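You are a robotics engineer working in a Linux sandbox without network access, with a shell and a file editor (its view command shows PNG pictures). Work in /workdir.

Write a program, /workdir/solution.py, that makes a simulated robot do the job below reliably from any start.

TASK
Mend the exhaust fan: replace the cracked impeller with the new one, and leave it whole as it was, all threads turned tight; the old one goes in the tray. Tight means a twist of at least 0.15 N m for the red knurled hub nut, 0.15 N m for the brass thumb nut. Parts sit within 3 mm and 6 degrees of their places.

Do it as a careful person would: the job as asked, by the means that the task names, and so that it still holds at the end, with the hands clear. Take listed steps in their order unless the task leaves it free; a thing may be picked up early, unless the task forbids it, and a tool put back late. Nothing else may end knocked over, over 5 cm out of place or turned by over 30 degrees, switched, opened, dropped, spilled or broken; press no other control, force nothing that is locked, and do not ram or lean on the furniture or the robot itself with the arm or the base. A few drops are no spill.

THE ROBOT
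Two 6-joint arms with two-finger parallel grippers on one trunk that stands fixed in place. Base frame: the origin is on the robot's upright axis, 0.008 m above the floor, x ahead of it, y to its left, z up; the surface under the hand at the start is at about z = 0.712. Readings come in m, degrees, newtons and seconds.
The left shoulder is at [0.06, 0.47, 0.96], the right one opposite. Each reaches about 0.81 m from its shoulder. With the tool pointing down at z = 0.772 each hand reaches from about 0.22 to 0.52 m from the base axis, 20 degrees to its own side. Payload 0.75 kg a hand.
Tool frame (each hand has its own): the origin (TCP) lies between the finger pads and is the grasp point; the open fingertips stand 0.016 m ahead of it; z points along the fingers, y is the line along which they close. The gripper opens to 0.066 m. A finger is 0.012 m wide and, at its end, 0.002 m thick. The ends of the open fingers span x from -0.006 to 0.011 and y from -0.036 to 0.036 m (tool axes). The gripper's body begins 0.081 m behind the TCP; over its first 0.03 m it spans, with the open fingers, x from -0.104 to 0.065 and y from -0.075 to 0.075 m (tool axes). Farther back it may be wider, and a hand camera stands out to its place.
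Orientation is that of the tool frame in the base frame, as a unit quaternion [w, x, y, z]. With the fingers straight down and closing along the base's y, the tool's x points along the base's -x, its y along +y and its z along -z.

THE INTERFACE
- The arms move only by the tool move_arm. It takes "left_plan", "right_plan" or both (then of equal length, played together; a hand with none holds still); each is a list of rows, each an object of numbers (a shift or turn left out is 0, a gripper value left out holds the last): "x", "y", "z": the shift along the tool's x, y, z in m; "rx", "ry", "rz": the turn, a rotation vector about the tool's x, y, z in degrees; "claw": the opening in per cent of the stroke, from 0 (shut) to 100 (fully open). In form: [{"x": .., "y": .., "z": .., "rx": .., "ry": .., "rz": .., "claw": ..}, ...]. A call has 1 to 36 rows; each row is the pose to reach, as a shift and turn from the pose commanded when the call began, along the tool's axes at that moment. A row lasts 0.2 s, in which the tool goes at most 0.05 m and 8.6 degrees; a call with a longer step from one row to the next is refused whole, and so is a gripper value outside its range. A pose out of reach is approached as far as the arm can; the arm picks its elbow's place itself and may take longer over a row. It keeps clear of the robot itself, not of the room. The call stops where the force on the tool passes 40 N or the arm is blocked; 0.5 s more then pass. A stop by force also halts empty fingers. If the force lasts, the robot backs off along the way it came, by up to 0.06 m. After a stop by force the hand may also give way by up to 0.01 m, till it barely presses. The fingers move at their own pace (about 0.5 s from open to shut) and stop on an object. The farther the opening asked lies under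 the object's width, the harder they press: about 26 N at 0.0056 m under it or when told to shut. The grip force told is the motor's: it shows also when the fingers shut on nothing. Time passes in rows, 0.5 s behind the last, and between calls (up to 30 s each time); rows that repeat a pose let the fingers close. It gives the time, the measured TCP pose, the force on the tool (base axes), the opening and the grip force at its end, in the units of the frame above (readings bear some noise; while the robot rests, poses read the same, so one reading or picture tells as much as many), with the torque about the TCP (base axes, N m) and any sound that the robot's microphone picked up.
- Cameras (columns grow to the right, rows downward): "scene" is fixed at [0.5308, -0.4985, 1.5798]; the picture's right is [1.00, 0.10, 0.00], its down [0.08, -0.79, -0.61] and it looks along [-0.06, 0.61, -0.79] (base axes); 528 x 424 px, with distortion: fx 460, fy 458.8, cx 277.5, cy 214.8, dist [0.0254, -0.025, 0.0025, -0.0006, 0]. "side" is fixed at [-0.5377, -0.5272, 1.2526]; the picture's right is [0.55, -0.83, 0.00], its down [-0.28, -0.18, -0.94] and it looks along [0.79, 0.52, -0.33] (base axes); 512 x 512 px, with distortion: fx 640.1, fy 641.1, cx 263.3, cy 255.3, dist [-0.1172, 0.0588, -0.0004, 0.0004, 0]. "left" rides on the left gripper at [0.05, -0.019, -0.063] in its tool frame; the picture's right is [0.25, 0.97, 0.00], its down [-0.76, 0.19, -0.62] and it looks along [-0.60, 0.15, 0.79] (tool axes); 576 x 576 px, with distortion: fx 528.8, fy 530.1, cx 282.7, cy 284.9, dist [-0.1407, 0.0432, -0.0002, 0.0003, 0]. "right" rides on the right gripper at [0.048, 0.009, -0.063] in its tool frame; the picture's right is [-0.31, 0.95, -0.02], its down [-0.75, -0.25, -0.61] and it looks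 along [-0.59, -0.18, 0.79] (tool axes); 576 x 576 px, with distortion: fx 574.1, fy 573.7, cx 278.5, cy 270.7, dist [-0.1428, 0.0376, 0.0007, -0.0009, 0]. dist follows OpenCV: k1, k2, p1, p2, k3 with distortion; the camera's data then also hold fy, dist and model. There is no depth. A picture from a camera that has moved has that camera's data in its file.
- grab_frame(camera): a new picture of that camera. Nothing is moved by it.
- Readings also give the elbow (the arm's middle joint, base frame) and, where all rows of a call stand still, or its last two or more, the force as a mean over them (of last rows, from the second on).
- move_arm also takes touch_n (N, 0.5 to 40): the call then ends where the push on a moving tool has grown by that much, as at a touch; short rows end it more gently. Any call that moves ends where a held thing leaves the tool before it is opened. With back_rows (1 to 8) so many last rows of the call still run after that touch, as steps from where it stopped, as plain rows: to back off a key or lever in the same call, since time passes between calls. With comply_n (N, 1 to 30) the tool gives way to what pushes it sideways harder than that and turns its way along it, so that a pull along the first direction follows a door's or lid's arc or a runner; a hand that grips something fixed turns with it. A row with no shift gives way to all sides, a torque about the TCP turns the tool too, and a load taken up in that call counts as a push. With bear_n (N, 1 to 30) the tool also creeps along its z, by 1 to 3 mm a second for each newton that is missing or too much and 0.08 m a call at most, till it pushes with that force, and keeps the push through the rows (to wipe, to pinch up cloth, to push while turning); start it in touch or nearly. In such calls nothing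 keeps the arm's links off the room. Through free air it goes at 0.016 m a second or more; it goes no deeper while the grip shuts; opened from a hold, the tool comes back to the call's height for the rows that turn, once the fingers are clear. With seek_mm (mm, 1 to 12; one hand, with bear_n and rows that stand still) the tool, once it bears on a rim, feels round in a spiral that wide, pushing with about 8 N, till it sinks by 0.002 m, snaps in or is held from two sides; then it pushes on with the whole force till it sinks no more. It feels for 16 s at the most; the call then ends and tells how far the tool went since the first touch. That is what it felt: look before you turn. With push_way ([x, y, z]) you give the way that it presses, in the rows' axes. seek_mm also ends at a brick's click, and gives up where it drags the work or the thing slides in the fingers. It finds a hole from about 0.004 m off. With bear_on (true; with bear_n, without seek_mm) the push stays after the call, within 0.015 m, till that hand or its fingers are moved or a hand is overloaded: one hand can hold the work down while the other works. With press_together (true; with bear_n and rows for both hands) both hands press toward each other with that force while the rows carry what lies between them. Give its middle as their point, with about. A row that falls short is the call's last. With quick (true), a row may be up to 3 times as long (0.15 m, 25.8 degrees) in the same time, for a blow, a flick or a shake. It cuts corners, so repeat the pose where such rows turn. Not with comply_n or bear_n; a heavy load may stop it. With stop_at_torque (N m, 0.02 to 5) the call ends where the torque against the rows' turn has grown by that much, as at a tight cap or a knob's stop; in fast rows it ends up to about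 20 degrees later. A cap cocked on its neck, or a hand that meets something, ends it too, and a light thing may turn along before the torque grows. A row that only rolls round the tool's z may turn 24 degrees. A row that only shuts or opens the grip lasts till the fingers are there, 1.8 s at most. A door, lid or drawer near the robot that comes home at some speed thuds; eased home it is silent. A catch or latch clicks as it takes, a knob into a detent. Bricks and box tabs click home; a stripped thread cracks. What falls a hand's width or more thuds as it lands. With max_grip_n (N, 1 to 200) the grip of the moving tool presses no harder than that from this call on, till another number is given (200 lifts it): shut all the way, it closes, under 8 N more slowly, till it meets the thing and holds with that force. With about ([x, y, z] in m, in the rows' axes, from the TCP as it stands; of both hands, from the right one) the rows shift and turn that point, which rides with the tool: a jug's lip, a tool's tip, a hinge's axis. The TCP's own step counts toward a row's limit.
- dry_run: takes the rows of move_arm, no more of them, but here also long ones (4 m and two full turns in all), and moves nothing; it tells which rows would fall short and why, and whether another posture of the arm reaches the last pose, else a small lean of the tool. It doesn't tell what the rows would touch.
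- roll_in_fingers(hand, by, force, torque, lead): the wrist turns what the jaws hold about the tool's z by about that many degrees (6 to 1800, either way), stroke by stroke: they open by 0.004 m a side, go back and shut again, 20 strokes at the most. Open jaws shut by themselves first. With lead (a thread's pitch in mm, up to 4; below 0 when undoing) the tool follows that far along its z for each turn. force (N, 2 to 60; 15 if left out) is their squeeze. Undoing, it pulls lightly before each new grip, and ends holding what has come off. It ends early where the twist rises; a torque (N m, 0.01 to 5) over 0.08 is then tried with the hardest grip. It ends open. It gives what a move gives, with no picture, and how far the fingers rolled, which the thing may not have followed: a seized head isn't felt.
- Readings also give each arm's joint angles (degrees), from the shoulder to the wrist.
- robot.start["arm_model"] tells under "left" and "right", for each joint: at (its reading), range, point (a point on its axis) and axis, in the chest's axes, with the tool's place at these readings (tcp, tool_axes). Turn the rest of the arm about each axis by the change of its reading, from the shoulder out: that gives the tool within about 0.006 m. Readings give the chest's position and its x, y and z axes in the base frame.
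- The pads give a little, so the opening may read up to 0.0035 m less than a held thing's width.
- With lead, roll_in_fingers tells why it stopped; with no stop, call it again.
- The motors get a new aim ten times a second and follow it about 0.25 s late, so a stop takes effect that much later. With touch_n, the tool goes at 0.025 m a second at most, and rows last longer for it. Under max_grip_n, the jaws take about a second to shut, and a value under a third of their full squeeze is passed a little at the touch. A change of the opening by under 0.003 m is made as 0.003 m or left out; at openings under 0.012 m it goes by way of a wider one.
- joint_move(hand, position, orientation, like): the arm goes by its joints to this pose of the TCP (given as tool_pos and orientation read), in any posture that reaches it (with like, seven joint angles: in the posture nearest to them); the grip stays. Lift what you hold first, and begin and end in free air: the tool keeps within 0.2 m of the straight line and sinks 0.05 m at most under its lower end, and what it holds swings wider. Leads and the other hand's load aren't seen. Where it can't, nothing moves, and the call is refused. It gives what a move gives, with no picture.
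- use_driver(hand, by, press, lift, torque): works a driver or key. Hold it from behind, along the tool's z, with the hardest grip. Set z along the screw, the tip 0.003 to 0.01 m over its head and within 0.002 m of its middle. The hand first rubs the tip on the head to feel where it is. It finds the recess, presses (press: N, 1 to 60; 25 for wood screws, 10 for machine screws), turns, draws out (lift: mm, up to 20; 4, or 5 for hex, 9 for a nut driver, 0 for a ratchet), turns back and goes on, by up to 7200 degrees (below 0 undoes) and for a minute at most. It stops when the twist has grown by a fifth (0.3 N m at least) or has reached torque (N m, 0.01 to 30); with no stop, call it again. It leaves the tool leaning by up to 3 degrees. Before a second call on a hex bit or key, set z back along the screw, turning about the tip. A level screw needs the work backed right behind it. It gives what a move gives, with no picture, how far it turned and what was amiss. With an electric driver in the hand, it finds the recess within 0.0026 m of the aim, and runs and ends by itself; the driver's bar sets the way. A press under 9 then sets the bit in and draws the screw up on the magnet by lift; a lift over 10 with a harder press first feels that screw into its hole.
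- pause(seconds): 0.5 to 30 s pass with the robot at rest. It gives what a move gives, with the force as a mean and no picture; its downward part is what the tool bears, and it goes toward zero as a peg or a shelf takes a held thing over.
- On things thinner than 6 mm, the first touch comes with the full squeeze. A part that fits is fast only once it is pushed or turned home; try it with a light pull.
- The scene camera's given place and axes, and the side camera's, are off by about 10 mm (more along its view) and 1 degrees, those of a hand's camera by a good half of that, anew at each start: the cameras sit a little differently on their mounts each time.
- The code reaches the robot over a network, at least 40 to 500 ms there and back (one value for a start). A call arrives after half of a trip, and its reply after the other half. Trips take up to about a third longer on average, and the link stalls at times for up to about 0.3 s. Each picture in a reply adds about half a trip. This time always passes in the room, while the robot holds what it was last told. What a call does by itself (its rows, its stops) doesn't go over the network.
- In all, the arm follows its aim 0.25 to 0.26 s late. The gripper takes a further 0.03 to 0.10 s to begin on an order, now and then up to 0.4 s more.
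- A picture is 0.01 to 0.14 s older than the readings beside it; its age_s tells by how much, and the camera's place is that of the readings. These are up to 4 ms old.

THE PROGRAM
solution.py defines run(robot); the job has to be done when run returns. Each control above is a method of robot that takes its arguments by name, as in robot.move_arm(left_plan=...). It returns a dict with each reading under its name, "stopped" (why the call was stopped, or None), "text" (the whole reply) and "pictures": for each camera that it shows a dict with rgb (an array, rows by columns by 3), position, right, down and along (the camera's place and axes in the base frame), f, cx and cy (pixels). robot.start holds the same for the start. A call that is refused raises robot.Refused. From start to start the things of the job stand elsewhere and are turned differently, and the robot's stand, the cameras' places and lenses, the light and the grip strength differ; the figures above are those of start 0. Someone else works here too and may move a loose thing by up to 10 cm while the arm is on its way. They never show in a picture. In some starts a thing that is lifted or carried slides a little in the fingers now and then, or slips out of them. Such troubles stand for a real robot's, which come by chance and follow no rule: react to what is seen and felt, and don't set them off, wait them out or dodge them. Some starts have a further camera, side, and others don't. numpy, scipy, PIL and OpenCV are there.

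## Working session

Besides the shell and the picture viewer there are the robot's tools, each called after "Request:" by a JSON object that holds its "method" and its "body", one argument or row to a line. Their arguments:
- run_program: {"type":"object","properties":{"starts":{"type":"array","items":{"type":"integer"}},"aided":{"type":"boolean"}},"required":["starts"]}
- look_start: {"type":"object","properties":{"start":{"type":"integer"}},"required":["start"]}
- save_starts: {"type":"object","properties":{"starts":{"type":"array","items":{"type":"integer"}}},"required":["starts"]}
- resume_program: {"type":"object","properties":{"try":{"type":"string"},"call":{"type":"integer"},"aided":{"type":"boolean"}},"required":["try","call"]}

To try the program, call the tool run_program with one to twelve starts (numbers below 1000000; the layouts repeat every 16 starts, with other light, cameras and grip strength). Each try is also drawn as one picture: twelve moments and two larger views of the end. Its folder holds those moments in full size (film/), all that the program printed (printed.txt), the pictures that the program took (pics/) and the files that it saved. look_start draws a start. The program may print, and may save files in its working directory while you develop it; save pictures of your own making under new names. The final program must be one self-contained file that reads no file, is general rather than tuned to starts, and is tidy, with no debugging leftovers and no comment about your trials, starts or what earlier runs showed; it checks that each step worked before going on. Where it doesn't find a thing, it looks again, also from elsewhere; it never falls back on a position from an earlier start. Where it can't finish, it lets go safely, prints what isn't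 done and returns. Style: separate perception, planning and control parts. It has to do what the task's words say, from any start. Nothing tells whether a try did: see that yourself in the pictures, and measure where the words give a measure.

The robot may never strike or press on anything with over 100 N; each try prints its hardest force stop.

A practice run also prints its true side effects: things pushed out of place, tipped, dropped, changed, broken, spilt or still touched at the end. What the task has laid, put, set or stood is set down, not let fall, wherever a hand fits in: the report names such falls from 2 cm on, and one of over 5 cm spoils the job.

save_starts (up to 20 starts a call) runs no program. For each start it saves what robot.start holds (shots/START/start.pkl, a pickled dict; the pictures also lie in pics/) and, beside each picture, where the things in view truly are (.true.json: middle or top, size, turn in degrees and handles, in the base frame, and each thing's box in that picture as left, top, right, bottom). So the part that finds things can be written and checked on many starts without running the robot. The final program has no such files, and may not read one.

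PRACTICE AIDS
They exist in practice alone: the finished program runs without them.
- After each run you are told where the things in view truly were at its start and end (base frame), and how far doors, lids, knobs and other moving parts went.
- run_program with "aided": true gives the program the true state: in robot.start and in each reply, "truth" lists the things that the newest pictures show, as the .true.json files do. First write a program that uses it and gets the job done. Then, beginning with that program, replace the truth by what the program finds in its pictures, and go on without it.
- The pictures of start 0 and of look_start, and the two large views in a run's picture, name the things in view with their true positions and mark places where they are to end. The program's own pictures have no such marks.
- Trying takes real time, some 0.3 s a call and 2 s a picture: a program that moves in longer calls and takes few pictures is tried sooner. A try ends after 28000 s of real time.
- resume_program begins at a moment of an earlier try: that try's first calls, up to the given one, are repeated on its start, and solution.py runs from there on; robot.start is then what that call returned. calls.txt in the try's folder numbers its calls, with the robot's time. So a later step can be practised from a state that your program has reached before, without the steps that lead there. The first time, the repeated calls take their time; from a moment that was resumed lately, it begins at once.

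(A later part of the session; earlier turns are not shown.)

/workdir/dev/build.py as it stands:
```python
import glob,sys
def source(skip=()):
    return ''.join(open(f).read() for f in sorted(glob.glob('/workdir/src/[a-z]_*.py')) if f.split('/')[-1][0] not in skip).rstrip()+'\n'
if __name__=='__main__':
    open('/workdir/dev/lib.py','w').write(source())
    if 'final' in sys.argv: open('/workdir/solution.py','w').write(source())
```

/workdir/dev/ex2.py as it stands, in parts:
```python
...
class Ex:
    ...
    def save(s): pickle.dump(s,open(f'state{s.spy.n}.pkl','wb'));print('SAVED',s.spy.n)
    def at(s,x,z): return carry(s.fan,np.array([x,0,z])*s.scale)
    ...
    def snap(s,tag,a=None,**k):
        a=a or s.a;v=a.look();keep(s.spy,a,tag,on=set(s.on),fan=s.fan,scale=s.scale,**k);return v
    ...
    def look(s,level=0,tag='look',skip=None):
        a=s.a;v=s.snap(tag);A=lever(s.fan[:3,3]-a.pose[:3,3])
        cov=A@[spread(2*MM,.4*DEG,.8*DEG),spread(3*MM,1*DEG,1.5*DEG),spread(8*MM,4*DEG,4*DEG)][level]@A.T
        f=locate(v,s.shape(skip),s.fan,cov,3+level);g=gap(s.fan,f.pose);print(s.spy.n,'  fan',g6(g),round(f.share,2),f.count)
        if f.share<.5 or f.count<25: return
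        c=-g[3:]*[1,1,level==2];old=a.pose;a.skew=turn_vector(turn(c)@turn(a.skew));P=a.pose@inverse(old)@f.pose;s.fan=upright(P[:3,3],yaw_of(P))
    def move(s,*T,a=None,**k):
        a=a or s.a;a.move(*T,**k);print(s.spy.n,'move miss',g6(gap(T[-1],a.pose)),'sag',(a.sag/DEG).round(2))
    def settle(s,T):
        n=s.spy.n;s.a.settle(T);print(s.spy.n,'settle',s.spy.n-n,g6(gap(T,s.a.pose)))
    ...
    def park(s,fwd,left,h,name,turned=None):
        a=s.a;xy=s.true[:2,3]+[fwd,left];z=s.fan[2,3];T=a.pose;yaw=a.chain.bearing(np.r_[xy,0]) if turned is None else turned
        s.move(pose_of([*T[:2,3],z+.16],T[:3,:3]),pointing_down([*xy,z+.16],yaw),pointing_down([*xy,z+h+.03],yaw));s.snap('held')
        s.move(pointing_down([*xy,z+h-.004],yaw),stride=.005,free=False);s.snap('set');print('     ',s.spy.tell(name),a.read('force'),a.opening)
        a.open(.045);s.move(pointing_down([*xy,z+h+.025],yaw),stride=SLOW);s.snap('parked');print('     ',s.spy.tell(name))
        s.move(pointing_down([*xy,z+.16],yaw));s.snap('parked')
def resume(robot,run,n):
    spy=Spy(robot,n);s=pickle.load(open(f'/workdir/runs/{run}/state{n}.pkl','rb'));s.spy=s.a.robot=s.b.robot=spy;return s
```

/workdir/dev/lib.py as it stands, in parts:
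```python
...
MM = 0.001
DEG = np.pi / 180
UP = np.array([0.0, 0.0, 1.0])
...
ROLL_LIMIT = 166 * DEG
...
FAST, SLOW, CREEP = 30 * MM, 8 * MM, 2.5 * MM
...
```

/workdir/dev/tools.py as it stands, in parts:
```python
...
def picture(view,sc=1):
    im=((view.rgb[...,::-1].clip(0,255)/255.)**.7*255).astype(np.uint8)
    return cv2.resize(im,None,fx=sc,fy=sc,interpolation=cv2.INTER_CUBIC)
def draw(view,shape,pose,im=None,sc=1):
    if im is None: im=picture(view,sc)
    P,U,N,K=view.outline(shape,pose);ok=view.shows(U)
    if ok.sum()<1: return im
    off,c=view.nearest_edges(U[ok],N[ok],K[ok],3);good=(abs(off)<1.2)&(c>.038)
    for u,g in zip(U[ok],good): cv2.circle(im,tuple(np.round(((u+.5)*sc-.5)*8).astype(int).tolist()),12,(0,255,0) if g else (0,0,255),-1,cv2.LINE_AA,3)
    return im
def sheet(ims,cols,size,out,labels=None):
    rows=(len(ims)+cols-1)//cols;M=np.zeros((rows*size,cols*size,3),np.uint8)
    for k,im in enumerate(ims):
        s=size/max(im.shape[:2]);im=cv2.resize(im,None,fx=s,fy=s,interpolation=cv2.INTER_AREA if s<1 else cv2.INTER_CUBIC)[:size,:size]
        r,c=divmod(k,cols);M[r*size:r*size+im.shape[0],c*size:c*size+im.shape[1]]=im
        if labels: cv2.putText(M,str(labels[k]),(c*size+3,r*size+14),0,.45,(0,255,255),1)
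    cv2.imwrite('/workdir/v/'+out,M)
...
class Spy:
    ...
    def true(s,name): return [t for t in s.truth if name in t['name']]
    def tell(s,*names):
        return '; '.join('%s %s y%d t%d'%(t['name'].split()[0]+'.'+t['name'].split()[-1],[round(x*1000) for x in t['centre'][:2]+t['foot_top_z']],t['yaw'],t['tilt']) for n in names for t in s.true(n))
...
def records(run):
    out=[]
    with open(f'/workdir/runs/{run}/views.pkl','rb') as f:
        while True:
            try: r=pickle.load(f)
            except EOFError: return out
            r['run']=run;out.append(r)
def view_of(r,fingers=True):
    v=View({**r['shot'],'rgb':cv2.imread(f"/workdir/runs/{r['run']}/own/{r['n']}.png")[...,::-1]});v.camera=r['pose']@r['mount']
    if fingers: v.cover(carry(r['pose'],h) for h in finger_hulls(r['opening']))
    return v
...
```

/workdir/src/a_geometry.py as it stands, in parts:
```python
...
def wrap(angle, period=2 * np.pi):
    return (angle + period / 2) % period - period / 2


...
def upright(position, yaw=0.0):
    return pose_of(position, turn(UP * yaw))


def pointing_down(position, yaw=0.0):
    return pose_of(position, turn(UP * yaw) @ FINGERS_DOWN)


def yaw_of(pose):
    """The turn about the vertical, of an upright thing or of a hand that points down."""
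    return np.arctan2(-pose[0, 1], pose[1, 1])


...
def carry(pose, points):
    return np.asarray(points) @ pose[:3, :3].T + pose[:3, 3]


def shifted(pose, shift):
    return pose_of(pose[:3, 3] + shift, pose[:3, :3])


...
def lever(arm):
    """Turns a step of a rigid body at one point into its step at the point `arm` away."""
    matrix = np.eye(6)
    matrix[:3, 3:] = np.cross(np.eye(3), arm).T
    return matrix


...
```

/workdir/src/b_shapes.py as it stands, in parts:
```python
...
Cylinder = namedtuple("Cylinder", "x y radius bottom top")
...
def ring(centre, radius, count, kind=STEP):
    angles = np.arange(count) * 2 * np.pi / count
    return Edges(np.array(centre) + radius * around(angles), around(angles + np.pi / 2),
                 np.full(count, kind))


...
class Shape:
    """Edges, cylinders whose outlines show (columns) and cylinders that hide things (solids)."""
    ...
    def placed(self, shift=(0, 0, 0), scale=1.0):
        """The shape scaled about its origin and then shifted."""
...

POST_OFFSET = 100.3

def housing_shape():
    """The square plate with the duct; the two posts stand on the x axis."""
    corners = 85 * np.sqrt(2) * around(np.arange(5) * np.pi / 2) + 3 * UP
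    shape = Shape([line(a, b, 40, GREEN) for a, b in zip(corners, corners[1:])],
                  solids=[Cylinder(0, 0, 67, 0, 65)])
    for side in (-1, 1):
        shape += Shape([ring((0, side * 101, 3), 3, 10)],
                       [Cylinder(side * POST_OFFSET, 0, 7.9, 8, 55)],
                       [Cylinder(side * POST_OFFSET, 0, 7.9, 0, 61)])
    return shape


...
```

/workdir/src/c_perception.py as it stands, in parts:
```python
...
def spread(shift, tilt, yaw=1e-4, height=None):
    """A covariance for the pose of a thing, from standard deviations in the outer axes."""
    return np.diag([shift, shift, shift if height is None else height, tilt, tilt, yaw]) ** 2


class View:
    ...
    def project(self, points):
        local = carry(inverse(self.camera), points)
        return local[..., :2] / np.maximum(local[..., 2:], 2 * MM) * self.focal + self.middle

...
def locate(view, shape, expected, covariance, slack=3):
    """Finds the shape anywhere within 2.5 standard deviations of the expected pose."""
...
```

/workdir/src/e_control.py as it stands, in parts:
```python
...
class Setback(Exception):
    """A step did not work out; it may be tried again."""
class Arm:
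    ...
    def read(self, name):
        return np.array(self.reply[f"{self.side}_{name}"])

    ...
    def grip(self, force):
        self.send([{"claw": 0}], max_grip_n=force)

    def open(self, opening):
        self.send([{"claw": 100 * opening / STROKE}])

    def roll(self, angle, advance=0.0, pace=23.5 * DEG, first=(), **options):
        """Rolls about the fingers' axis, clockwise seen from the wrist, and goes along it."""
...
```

View /workdir/v/a.png

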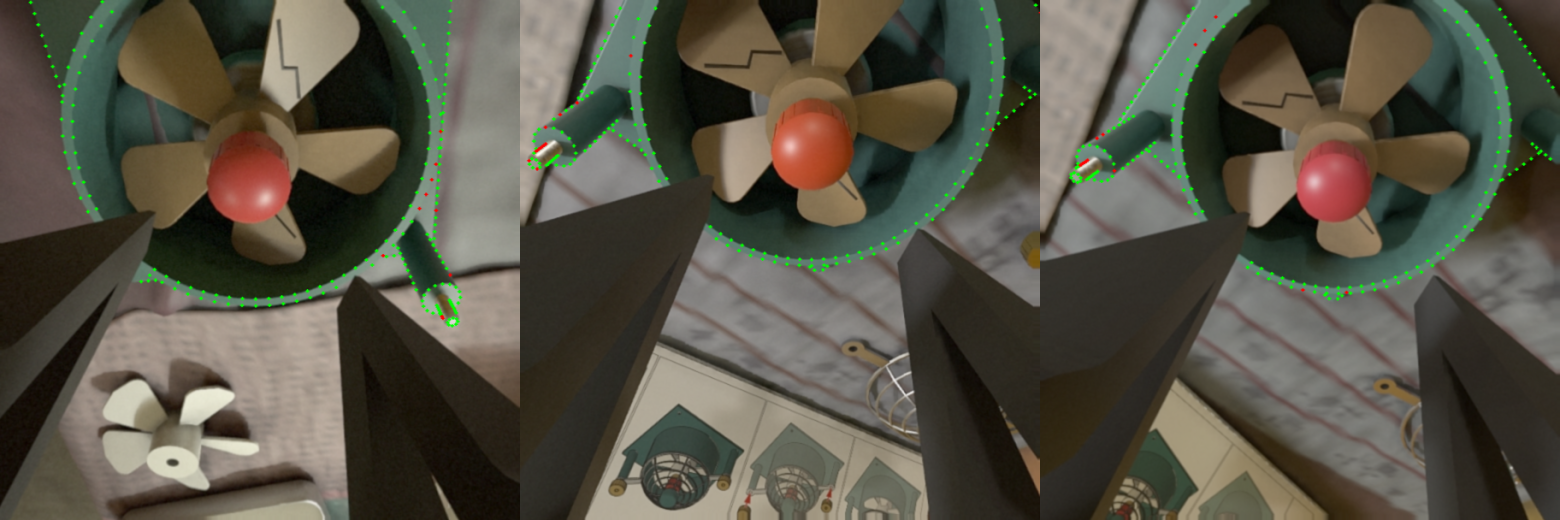

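```bash
cd /workdir && python - <<'E'
s=open('src/b_shapes.py').read()
s=s.replace("POST_OFFSET = 100.3","POST_OFFSET = 100.7")
s=s.replace("solids=[Cylinder(0, 0, 67, 0, 65)])","solids=[Cylinder(0, 0, 66.25, 0, 61)])\n    shape += Shape([ring(61 * UP, 66.25, 70), ring(61 * UP, 62.6, 70)])")
open('src/b_shapes.py','w').write(s)
E
python dev/build.py; cat >> dev/ex2.py <<'E'
def take2(s,z,name,force=15,up=.03,yaw=None,opening=.04):
    a=s.a
    if yaw is not None:
        s.move(pointing_down(s.at(0,165),yaw),opening=opening);s.look(1,'open');s.move(pointing_down(s.at(0,z+35),yaw));s.look(0,'open');s.move(pointing_down(s.at(0,z),yaw),stride=SLOW)
    yaw=yaw_of(a.pose);s.look(0,'before');s.settle(pointing_down(s.at(0,z),yaw));a.grip(force);print('w',a.opening);s.snap('gripped');T=a.pose
    for h in(.008,up*.65,up,up+.015):
        s.move(shifted(T,UP*h),stride=CREEP,free=h>=up);s.snap('held');print('     ',s.spy.tell(name,'green'),a.read('force'))
        if s.spy.true('green')[0]['foot_top_z'][0]>s.true[2,3]+.002: raise Setback('fan lifted')
Ex.take2=take2
E
cat > solution.py <<'E'
import sys; sys.path.insert(0,'/workdir/dev')
from ex2 import *
import traceback
def run(robot):
    sys.stdout=open('out.txt','w',buffering=1)
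    e=resume(robot,'011_start6',187);a=e.a;s=e
    try:
        sign=-1;a.roll(-sign*ROLL_LIMIT+a.joints[5]);yaw=yaw_of(a.pose);e.move(pointing_down(e.at(0,120),yaw));e.look(0,'open');e.move(pointing_down(e.at(0,87),yaw),stride=SLOW);n=8
        for i in range(n):
            e.look(0,'hub');print('     ',s.spy.tell('hub','collar','green','cracked'));a.settle(pointing_down(e.at(0,87+i*.8),yaw),1.3*MM,3)
            if i==0:
                e.save();a.grip(200)
                for k in range(6): a.roll(sign*3*DEG);print('   Tz',a.read('wrist_torque'),a.joints[5]/DEG)
                e.snap('hub');print('     ',s.spy.tell('hub','collar','green','cracked'))
                if abs(wrap((s.spy.true('green')[0]['yaw']+45)*DEG-yaw_of(s.true)))>6*DEG: raise Setback('fan turns')
            st=a.roll(sign*ROLL_LIMIT+a.joints[5],-.001,first=[dict(claw=0)],max_grip_n=12);print(s.spy.n,'stroke w',a.opening,a.read('wrist_torque'),st)
            a.roll(-sign*ROLL_LIMIT*(i<n-1)+a.joints[5],first=[dict(claw=56)])
        e.save();e.take2(93,'hub',up=.02);e.park(.02,.15,.0145,'hub');e.save()
        yaw=-.4;e.take2(80,'collar',yaw=yaw,opening=.034);e.park(-.04,.29,.0175,'collar');e.save()
        e.take2(67,'cracked',yaw=yaw,up=.055,opening=.044);e.save();e.park(-.02,.38,.034,'cracked')
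        for z,y in((150,60),(125,0),(165,0)):
            e.move(pointing_down(e.at(0,z),yaw+y*DEG));e.look(1,'bare')
        e.save()
    except Exception: traceback.print_exc(file=sys.stdout);e.save()
E
sed -i 's/e.park(-.02,.38,.034/e.park(-.033,-.2,.038/' solution.py
```

```text
(no output)
```

Request:
{"method": "resume_program", "body": {
  "try": "011_start6",
  "call": 187,
  "aided": true
}}

```text
start 6: the program ran to its end; ended at 608 s after 120 calls; force stops 0; side effects: none; picture: runs/012_start6/film.png
truly, at the start (base frame, m): new impeller middle [0.318, -0.097, 0.74], turned -44.0 degrees; wire guard middle [0.36, 0.306, 0.809], turned -42.0 degrees; red knurled hub nut middle [0.36, 0.306, 0.805], turned -87.0 degrees; brass thumb nut middle [0.287, 0.372, 0.797], turned -87.0 degrees; brass thumb nut middle [0.432, 0.24, 0.797], turned -87.0 degrees; cracked impeller middle [0.36, 0.303, 0.771], turned -87.0 degrees; fan scrap top [0.327, 0.106, 0.729], turned -78.0 degrees; green exhaust fan middle [0.36, 0.306, 0.765], turned -87.0 degrees; tray middle [0.327, 0.106, 0.734], turned -78.0 degrees; see-through carrier bag middle [0.539, -0.063, 0.783]; batten holder middle [0.513, -0.011, 0.747], turned -88.0 degrees; exhaust fan leaflet middle [0.651, 0.478, 0.858], turned -82.0 degrees; batten holder middle [0.514, -0.08, 0.747], turned -88.0 degrees; wide yellow tape roll middle [0.554, 0.059, 0.758], turned -88.0 degrees; screw box middle [0.525, -0.151, 0.743], turned -83.0 degrees; ceiling rose middle [0.601, -0.052, 0.779], turned -88.0 degrees
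truly, at the end (base frame, m): new impeller middle [0.318, -0.097, 0.74], turned -44.0 degrees; wire guard middle [0.451, 0.569, 0.749], turned -81.0 degrees; red knurled hub nut middle [0.379, 0.454, 0.735], turned 51.0 degrees; brass thumb nut middle [0.32, 0.473, 0.733], turned 21.0 degrees; brass thumb nut middle [0.321, 0.534, 0.733], turned 22.0 degrees; cracked impeller middle [0.326, 0.096, 0.743], turned -122.0 degrees; fan scrap top [0.327, 0.106, 0.729], turned -78.0 degrees; green exhaust fan middle [0.351, 0.309, 0.765], turned -87.0 degrees; tray middle [0.327, 0.106, 0.734], turned -78.0 degrees; lead's lamp holder middle [0.519, -0.296, 0.742], turned 152.0 degrees; lamp holder push bar middle [0.521, -0.298, 0.742], slid to -0.003 (shut -0.003, open 0.003); holder box middle [0.588, -0.387, 0.759], turned -88.0 degrees; exhaust fan leaflet middle [0.651, 0.478, 0.858], turned -82.0 degrees; wide yellow tape roll middle [0.554, 0.059, 0.758], turned -88.0 degrees; fan plate box middle [0.616, -0.508, 0.781], turned -38.0 degrees; white cable coil middle [0.614, -0.512, 0.746], turned -88.0 degrees
truly, parts that move: lamp holder push bar slides from -3 (shut) to 3 (open) mm: -3 at the start, -3 to -3 on the way, -3 at the end
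```

```bash
cd /workdir; grep -v "move miss" runs/012_start6/out.txt | cut -c1-210 | head -120
```

```text
190   fan [-1.3  3.1  0.5] [0.7 0.2 0.4] 0.64 88
192   fan [0.3 0.9 0.1] [ 0.2 -0.2 -1.4] 0.41 51
      red.nut [353, 310, 795, 815] y-87 t0; brass.collar [353, 310, 785, 795] y-87 t0; green.fan [353, 310, 725, 805] y-87 t0; cracked.impeller [353, 307, 756, 785] y-87 t0
SAVED 195
   Tz [-0.17  0.03 -0.12] -163.28423632688742
   Tz [-0.12  0.08 -0.12] -160.3629691641267
   Tz [-0.12  0.04 -0.07] -156.92335189107658
   Tz [-0.1  -0.02 -0.1 ] -153.7932655075352
   Tz [-0.14  0.05  0.  ] -150.8697549524558
   Tz [-0.16 -0.01 -0.03] -148.02709909023366
      red.nut [353, 310, 795, 815] y-69 t0; brass.collar [353, 310, 785, 795] y-86 t0; green.fan [353, 310, 725, 805] y-87 t0; cracked.impeller [353, 307, 756, 785] y-87 t0
204 stroke w 0.0233 [-0.11 -0.04 -0.04] None
206   fan [0.4 0.7 0.1] [ 0.3 -0.3 -0.2] 0.38 47
      red.nut [353, 310, 796, 816] y-113 t0; brass.collar [353, 310, 785, 795] y-86 t0; green.fan [353, 310, 725, 805] y-87 t0; cracked.impeller [353, 307, 756, 785] y-87 t0
207 stroke w 0.0235 [ 0.14 -0.04  0.01] None
209   fan [0.7 0.3 0.2] [ 0.4 -0.3 -1.7] 0.42 53
      red.nut [353, 310, 797, 817] y-147 t0; brass.collar [353, 310, 785, 795] y-86 t0; green.fan [353, 310, 725, 805] y-87 t0; cracked.impeller [353, 307, 756, 785] y-87 t0
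210 stroke w 0.0246 [-0.08 -0.11 -0.07] None
212   fan [0.4 0.5 0.1] [ 0.1 -0.2  0.1] 0.41 50
      red.nut [353, 310, 798, 818] y-177 t0; brass.collar [353, 310, 785, 795] y-86 t0; green.fan [353, 310, 725, 805] y-87 t0; cracked.impeller [353, 307, 756, 785] y-87 t0
213 stroke w 0.0238 [-0.04  0.06 -0.04] None
215   fan [0.  0.8 0.1] [-0.  -0.3  1.1] 0.42 51
      red.nut [353, 310, 800, 819] y155 t0; brass.collar [353, 310, 785, 795] y-86 t0; green.fan [353, 310, 725, 805] y-87 t0; cracked.impeller [353, 307, 756, 785] y-87 t0
216 stroke w 0.0231 [ 0.04  0.03 -0.07] None
218   fan [-0.2  0.2  0. ] [-0.  -0.2 -1.1] 0.43 54
      red.nut [352, 310, 801, 820] y117 t0; brass.collar [352, 310, 785, 795] y-86 t0; green.fan [352, 310, 725, 805] y-87 t0; cracked.impeller [353, 307, 756, 785] y-87 t0
219 stroke w 0.0244 [-0.04 -0.08  0.01] None
221   fan [0.  1.4 0.1] [ 0.3 -0.3  0.6] 0.44 54
      red.nut [352, 310, 801, 821] y86 t0; brass.collar [352, 310, 785, 795] y-86 t0; green.fan [352, 310, 725, 805] y-87 t0; cracked.impeller [353, 307, 756, 785] y-87 t0
222 stroke w 0.0244 [ 0.   -0.01  0.  ] None
224   fan [-0.3  0.7 -0. ] [ 0.1 -0.2  0.9] 0.43 52
      red.nut [352, 310, 801, 821] y58 t0; brass.collar [352, 310, 785, 795] y-86 t0; green.fan [352, 310, 725, 805] y-87 t0; cracked.impeller [353, 307, 756, 785] y-87 t0
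225 stroke w 0.0231 [-0.03  0.01  0.03] None
SAVED 226
227   fan [1.7 0.3 0.3] [-0.2 -0.3  0.3] 0.44 56
229 settle 2 [-0.2  0.2 -0.3] [ 0.2 -0.1 -0.2]
w 0.0242
      red.nut [352, 310, 809, 829] y29 t0; green.fan [352, 310, 725, 805] y-87 t0 [ 1.1 -1.4 -0.6]
      red.nut [352, 311, 815, 835] y29 t0; green.fan [352, 310, 725, 805] y-87 t0 [ 0.6 -0.6 -1.1]
      red.nut [352, 311, 822, 842] y29 t0; green.fan [352, 310, 725, 805] y-87 t0 [ 0.5 -0.3  0.9]
      red.nut [352, 310, 836, 856] y29 t0; green.fan [352, 310, 725, 805] y-87 t0 [ 1.3 -0.4 -0.5]
      red.nut [380, 454, 726, 747] y51 t1 [-6.9  0.4 16. ] 0.0242
      red.nut [379, 454, 725, 745] y51 t0
SAVED 248
250   fan [ 0.9 -3.4 -0.5] [-0.8 -0.1 -0.4] 0.9 121
252   fan [0.8 1.9 0.8] [ 0.4 -0.2  0.4] 0.51 69
254   fan [0.1 1.1 0.2] [ 0.  -0.2  0.2] 0.32 38
257 settle 3 [-0.3  0.7  0.3] [ 0.1  0.  -0.1]
w 0.0185
      brass.collar [352, 310, 792, 802] y-93 t0; green.fan [352, 310, 725, 805] y-87 t0 [ 2.1 -0.6 -1.1]
      brass.collar [352, 310, 804, 814] y-93 t0; green.fan [352, 310, 725, 805] y-87 t0 [-0.7 -1.7 -0.6]
      brass.collar [352, 313, 814, 824] y-93 t0; green.fan [352, 310, 725, 805] y-87 t0 [ 0.2 -0.7 -0.1]
      brass.collar [352, 312, 830, 840] y-93 t0; green.fan [352, 310, 725, 805] y-87 t0 [ 1.4 -0.1 -1.1]
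      brass.collar [321, 595, 725, 735] y-45 t0 [-5.5 -0.8 11.9] 0.0185
      brass.collar [321, 595, 725, 735] y-45 t0
SAVED 276
278   fan [-1.1 -2.1 -0.5] [-0.4  0.1 -0.4] 0.9 130
280   fan [1.4 1.9 0.5] [ 0.5 -0.2  0.5] 0.48 66
282   fan [ 4.9  3.  -0.7] [ 0.1 -0.  -0.5] 0.31 36
282 settle 0 [-0.5  0.2 -0.7] [0.1 0.2 0. ]
w 0.0304
      cracked.impeller [351, 306, 763, 793] y-89 t0; green.fan [351, 309, 725, 805] y-87 t0 [ 3.4 -1.8 -1.2]
      cracked.impeller [351, 306, 791, 820] y-89 t0; green.fan [351, 309, 725, 805] y-87 t0 [ 2.4 -1.3 -1.6]
      cracked.impeller [350, 307, 811, 841] y-89 t0; green.fan [351, 309, 725, 805] y-87 t0 [ 0.2 -1.1  0.8]
      cracked.impeller [353, 307, 825, 856] y-89 t0; green.fan [351, 309, 725, 805] y-87 t0 [ 2.5 -1.4 -0.4]
SAVED 292
      cracked.impeller [326, 96, 728, 759] y-122 t1 [-1.   2.1  6.6] 0.0299
      cracked.impeller [326, 96, 729, 758] y-122 t0
303   fan [0.2 0.7 0.3] [ 0.4 -0.3  0.2] 0.91 131
305   fan [ 0.  -0.3 -0.1] [-0.2  0.1  0.1] 0.59 92
307   fan [-0.8 -1.3 -0. ] [-0.1  0.2 -0.4] 0.88 128
SAVED 307
```

```bash
cd /workdir && python - <<'E'
import sys;sys.path.insert(0,'dev')
from tools import *
R=records('012_start6');print([(r['n'],r['tag']) for r in R])
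D={r['n']:r for r in R};H=[r for r in R if r['tag']=='held'];Pk=[r for r in R if r['tag']=='parked']
S=[D[206],H[1],H[3],Pk[0],D[254],H[7],Pk[2],D[282],H[12],H[13],D[305],Pk[5]]
sheet([draw(view_of(r),housing_shape().placed(scale=r['scale']),r['fan']) if r['n'] in(206,254,282,305) else picture(view_of(r)) for r in S],4,400,'a.png',[r['n'] for r in S])
E
```

```text
[(190, 'open'), (192, 'hub'), (203, 'hub'), (206, 'hub'), (209, 'hub'), (212, 'hub'), (215, 'hub'), (218, 'hub'), (221, 'hub'), (224, 'hub'), (227, 'before'), (231, 'gripped'), (233, 'held'), (235, 'held'), (237, 'held'), (239, 'held'), (241, 'held'), (243, 'set'), (246, 'parked'), (248, 'parked'), (250, 'open'), (252, 'open'), (254, 'before'), (259, 'gripped'), (261, 'held'), (263, 'held'), (265, 'held'), (267, 'held'), (269, 'held'), (271, 'set'), (274, 'parked'), (276, 'parked'), (278, 'open'), (280, 'open'), (282, 'before'), (284, 'gripped'), (286, 'held'), (288, 'held'), (290, 'held'), (292, 'held'), (294, 'held'), (296, 'set'), (299, 'parked'), (301, 'parked'), (303, 'bare'), (305, 'bare'), (307, 'bare')]
```

View /workdir/v/a.png

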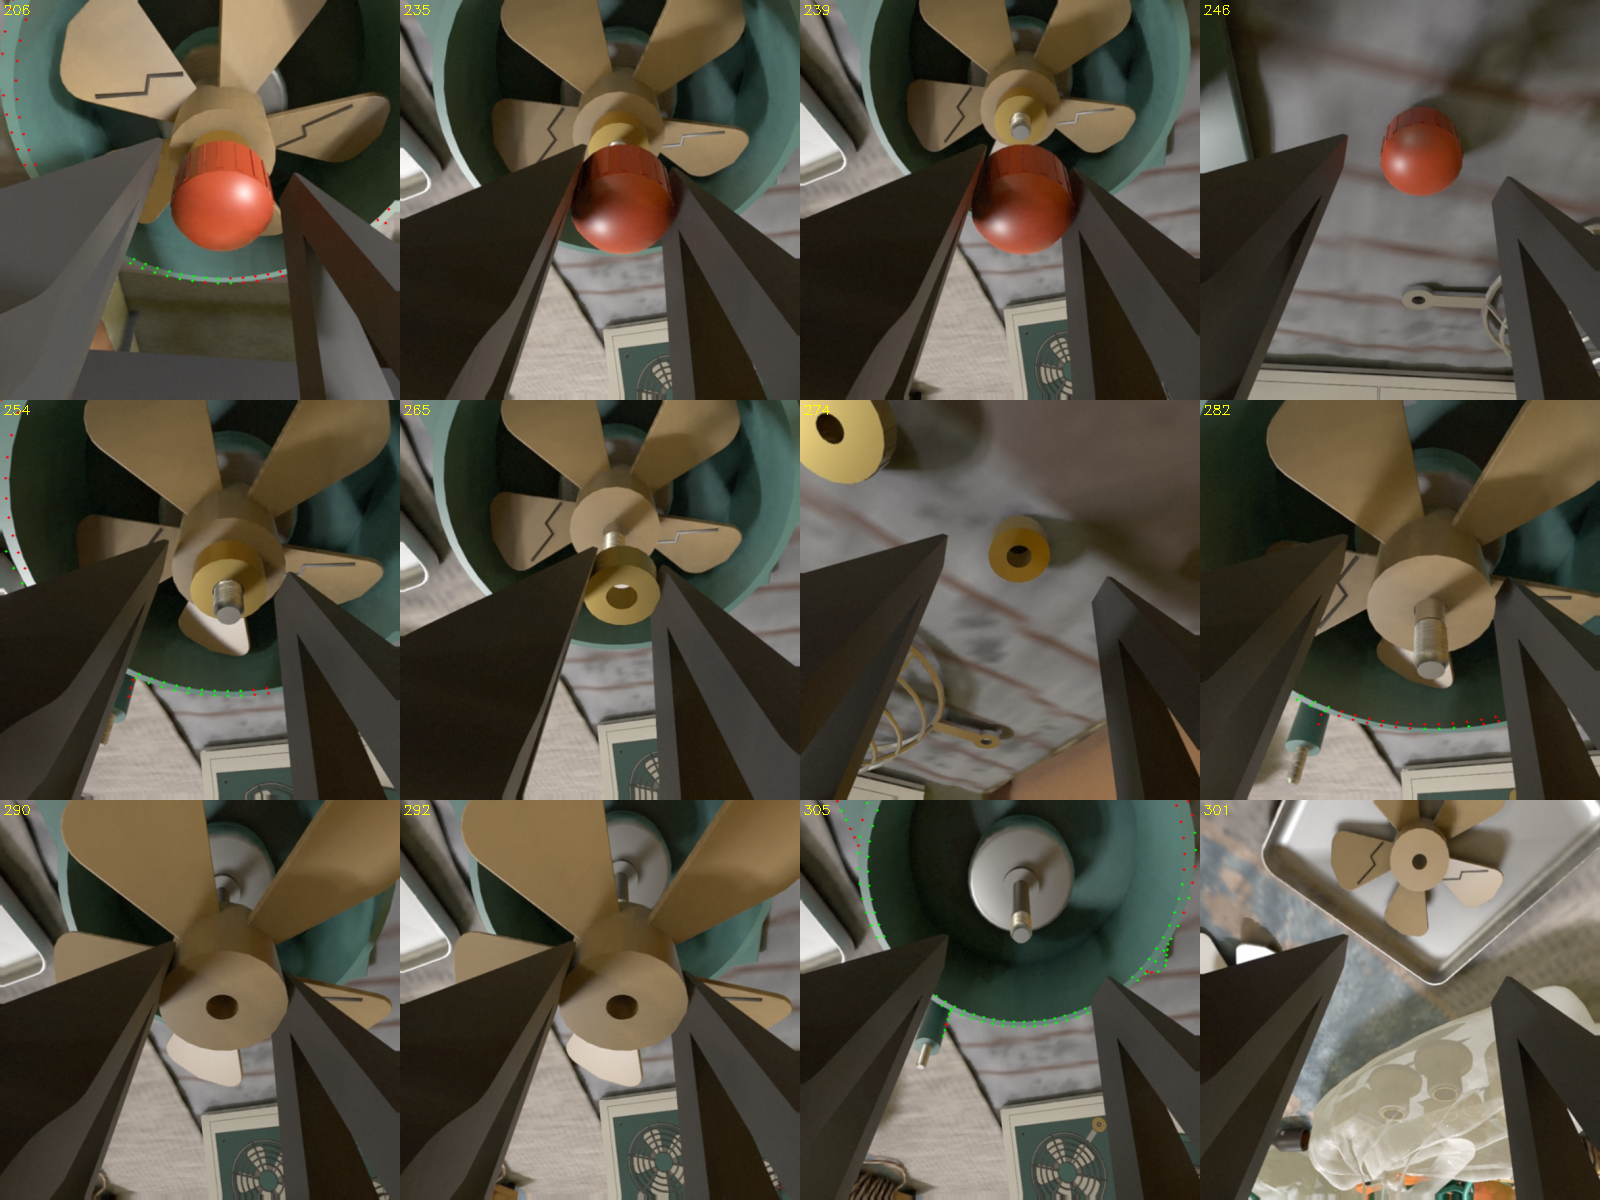

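```bash
cd /workdir && cat >> dev/tools.py <<'E'
def rectify(view,T,scale,half,px):
    g=np.linspace(-half,half,px);x,y=np.meshgrid(g,-g);U=view.project(carry(T,np.stack([x,y,0*x],-1)*scale))
    im=cv2.remap(picture(view),np.float32(U),None,cv2.INTER_CUBIC)
    for k in range(-int(half//10),int(half//10)+1):
        for j in range(-int(half//10),int(half//10)+1): cv2.circle(im,(int(px/2+k*10*px/2/half),int(px/2+j*10*px/2/half)),2 if k==j==0 else 1,(255,0,0),-1)
    return im
E
python - <<'E'
import sys;sys.path.insert(0,'dev')
from tools import *
ims=[]
def fit(r,sh):
    v=view_of(r);A=lever(r['fan'][:3,3]-r['pose'][:3,3]);f=locate(v,sh.placed(scale=r['scale']),r['fan'],A@spread(4*MM,1.5*DEG,1.5*DEG)@A.T,4);return v,f.pose
r={r['n']:r for r in records('011_start3')}[181];v,T=fit(r,housing_shape());ims.append(rectify(v,T@upright(UP*40*r['scale'],-45*DEG),r['scale'],65,520))
R=records('011_start3');S=[r for r in R if r['tag']=='survey'];r=S[2];v,T=fit(r,housing_shape());ims.append(picture(v))
H=[r for r in R if r['tag'] in('held','parked','gripped')];print([(r['n'],r['tag']) for r in H[-9:]])
ims+=[picture(view_of(H[i])) for i in(-8,-5,-2,-1)]
sheet(ims,3,520,'a.png')
E
```

```text
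[(149, 'parked'), (162, 'gripped'), (164, 'held'), (166, 'held'), (168, 'held'), (170, 'held'), (172, 'held'), (177, 'parked'), (179, 'parked')]
```

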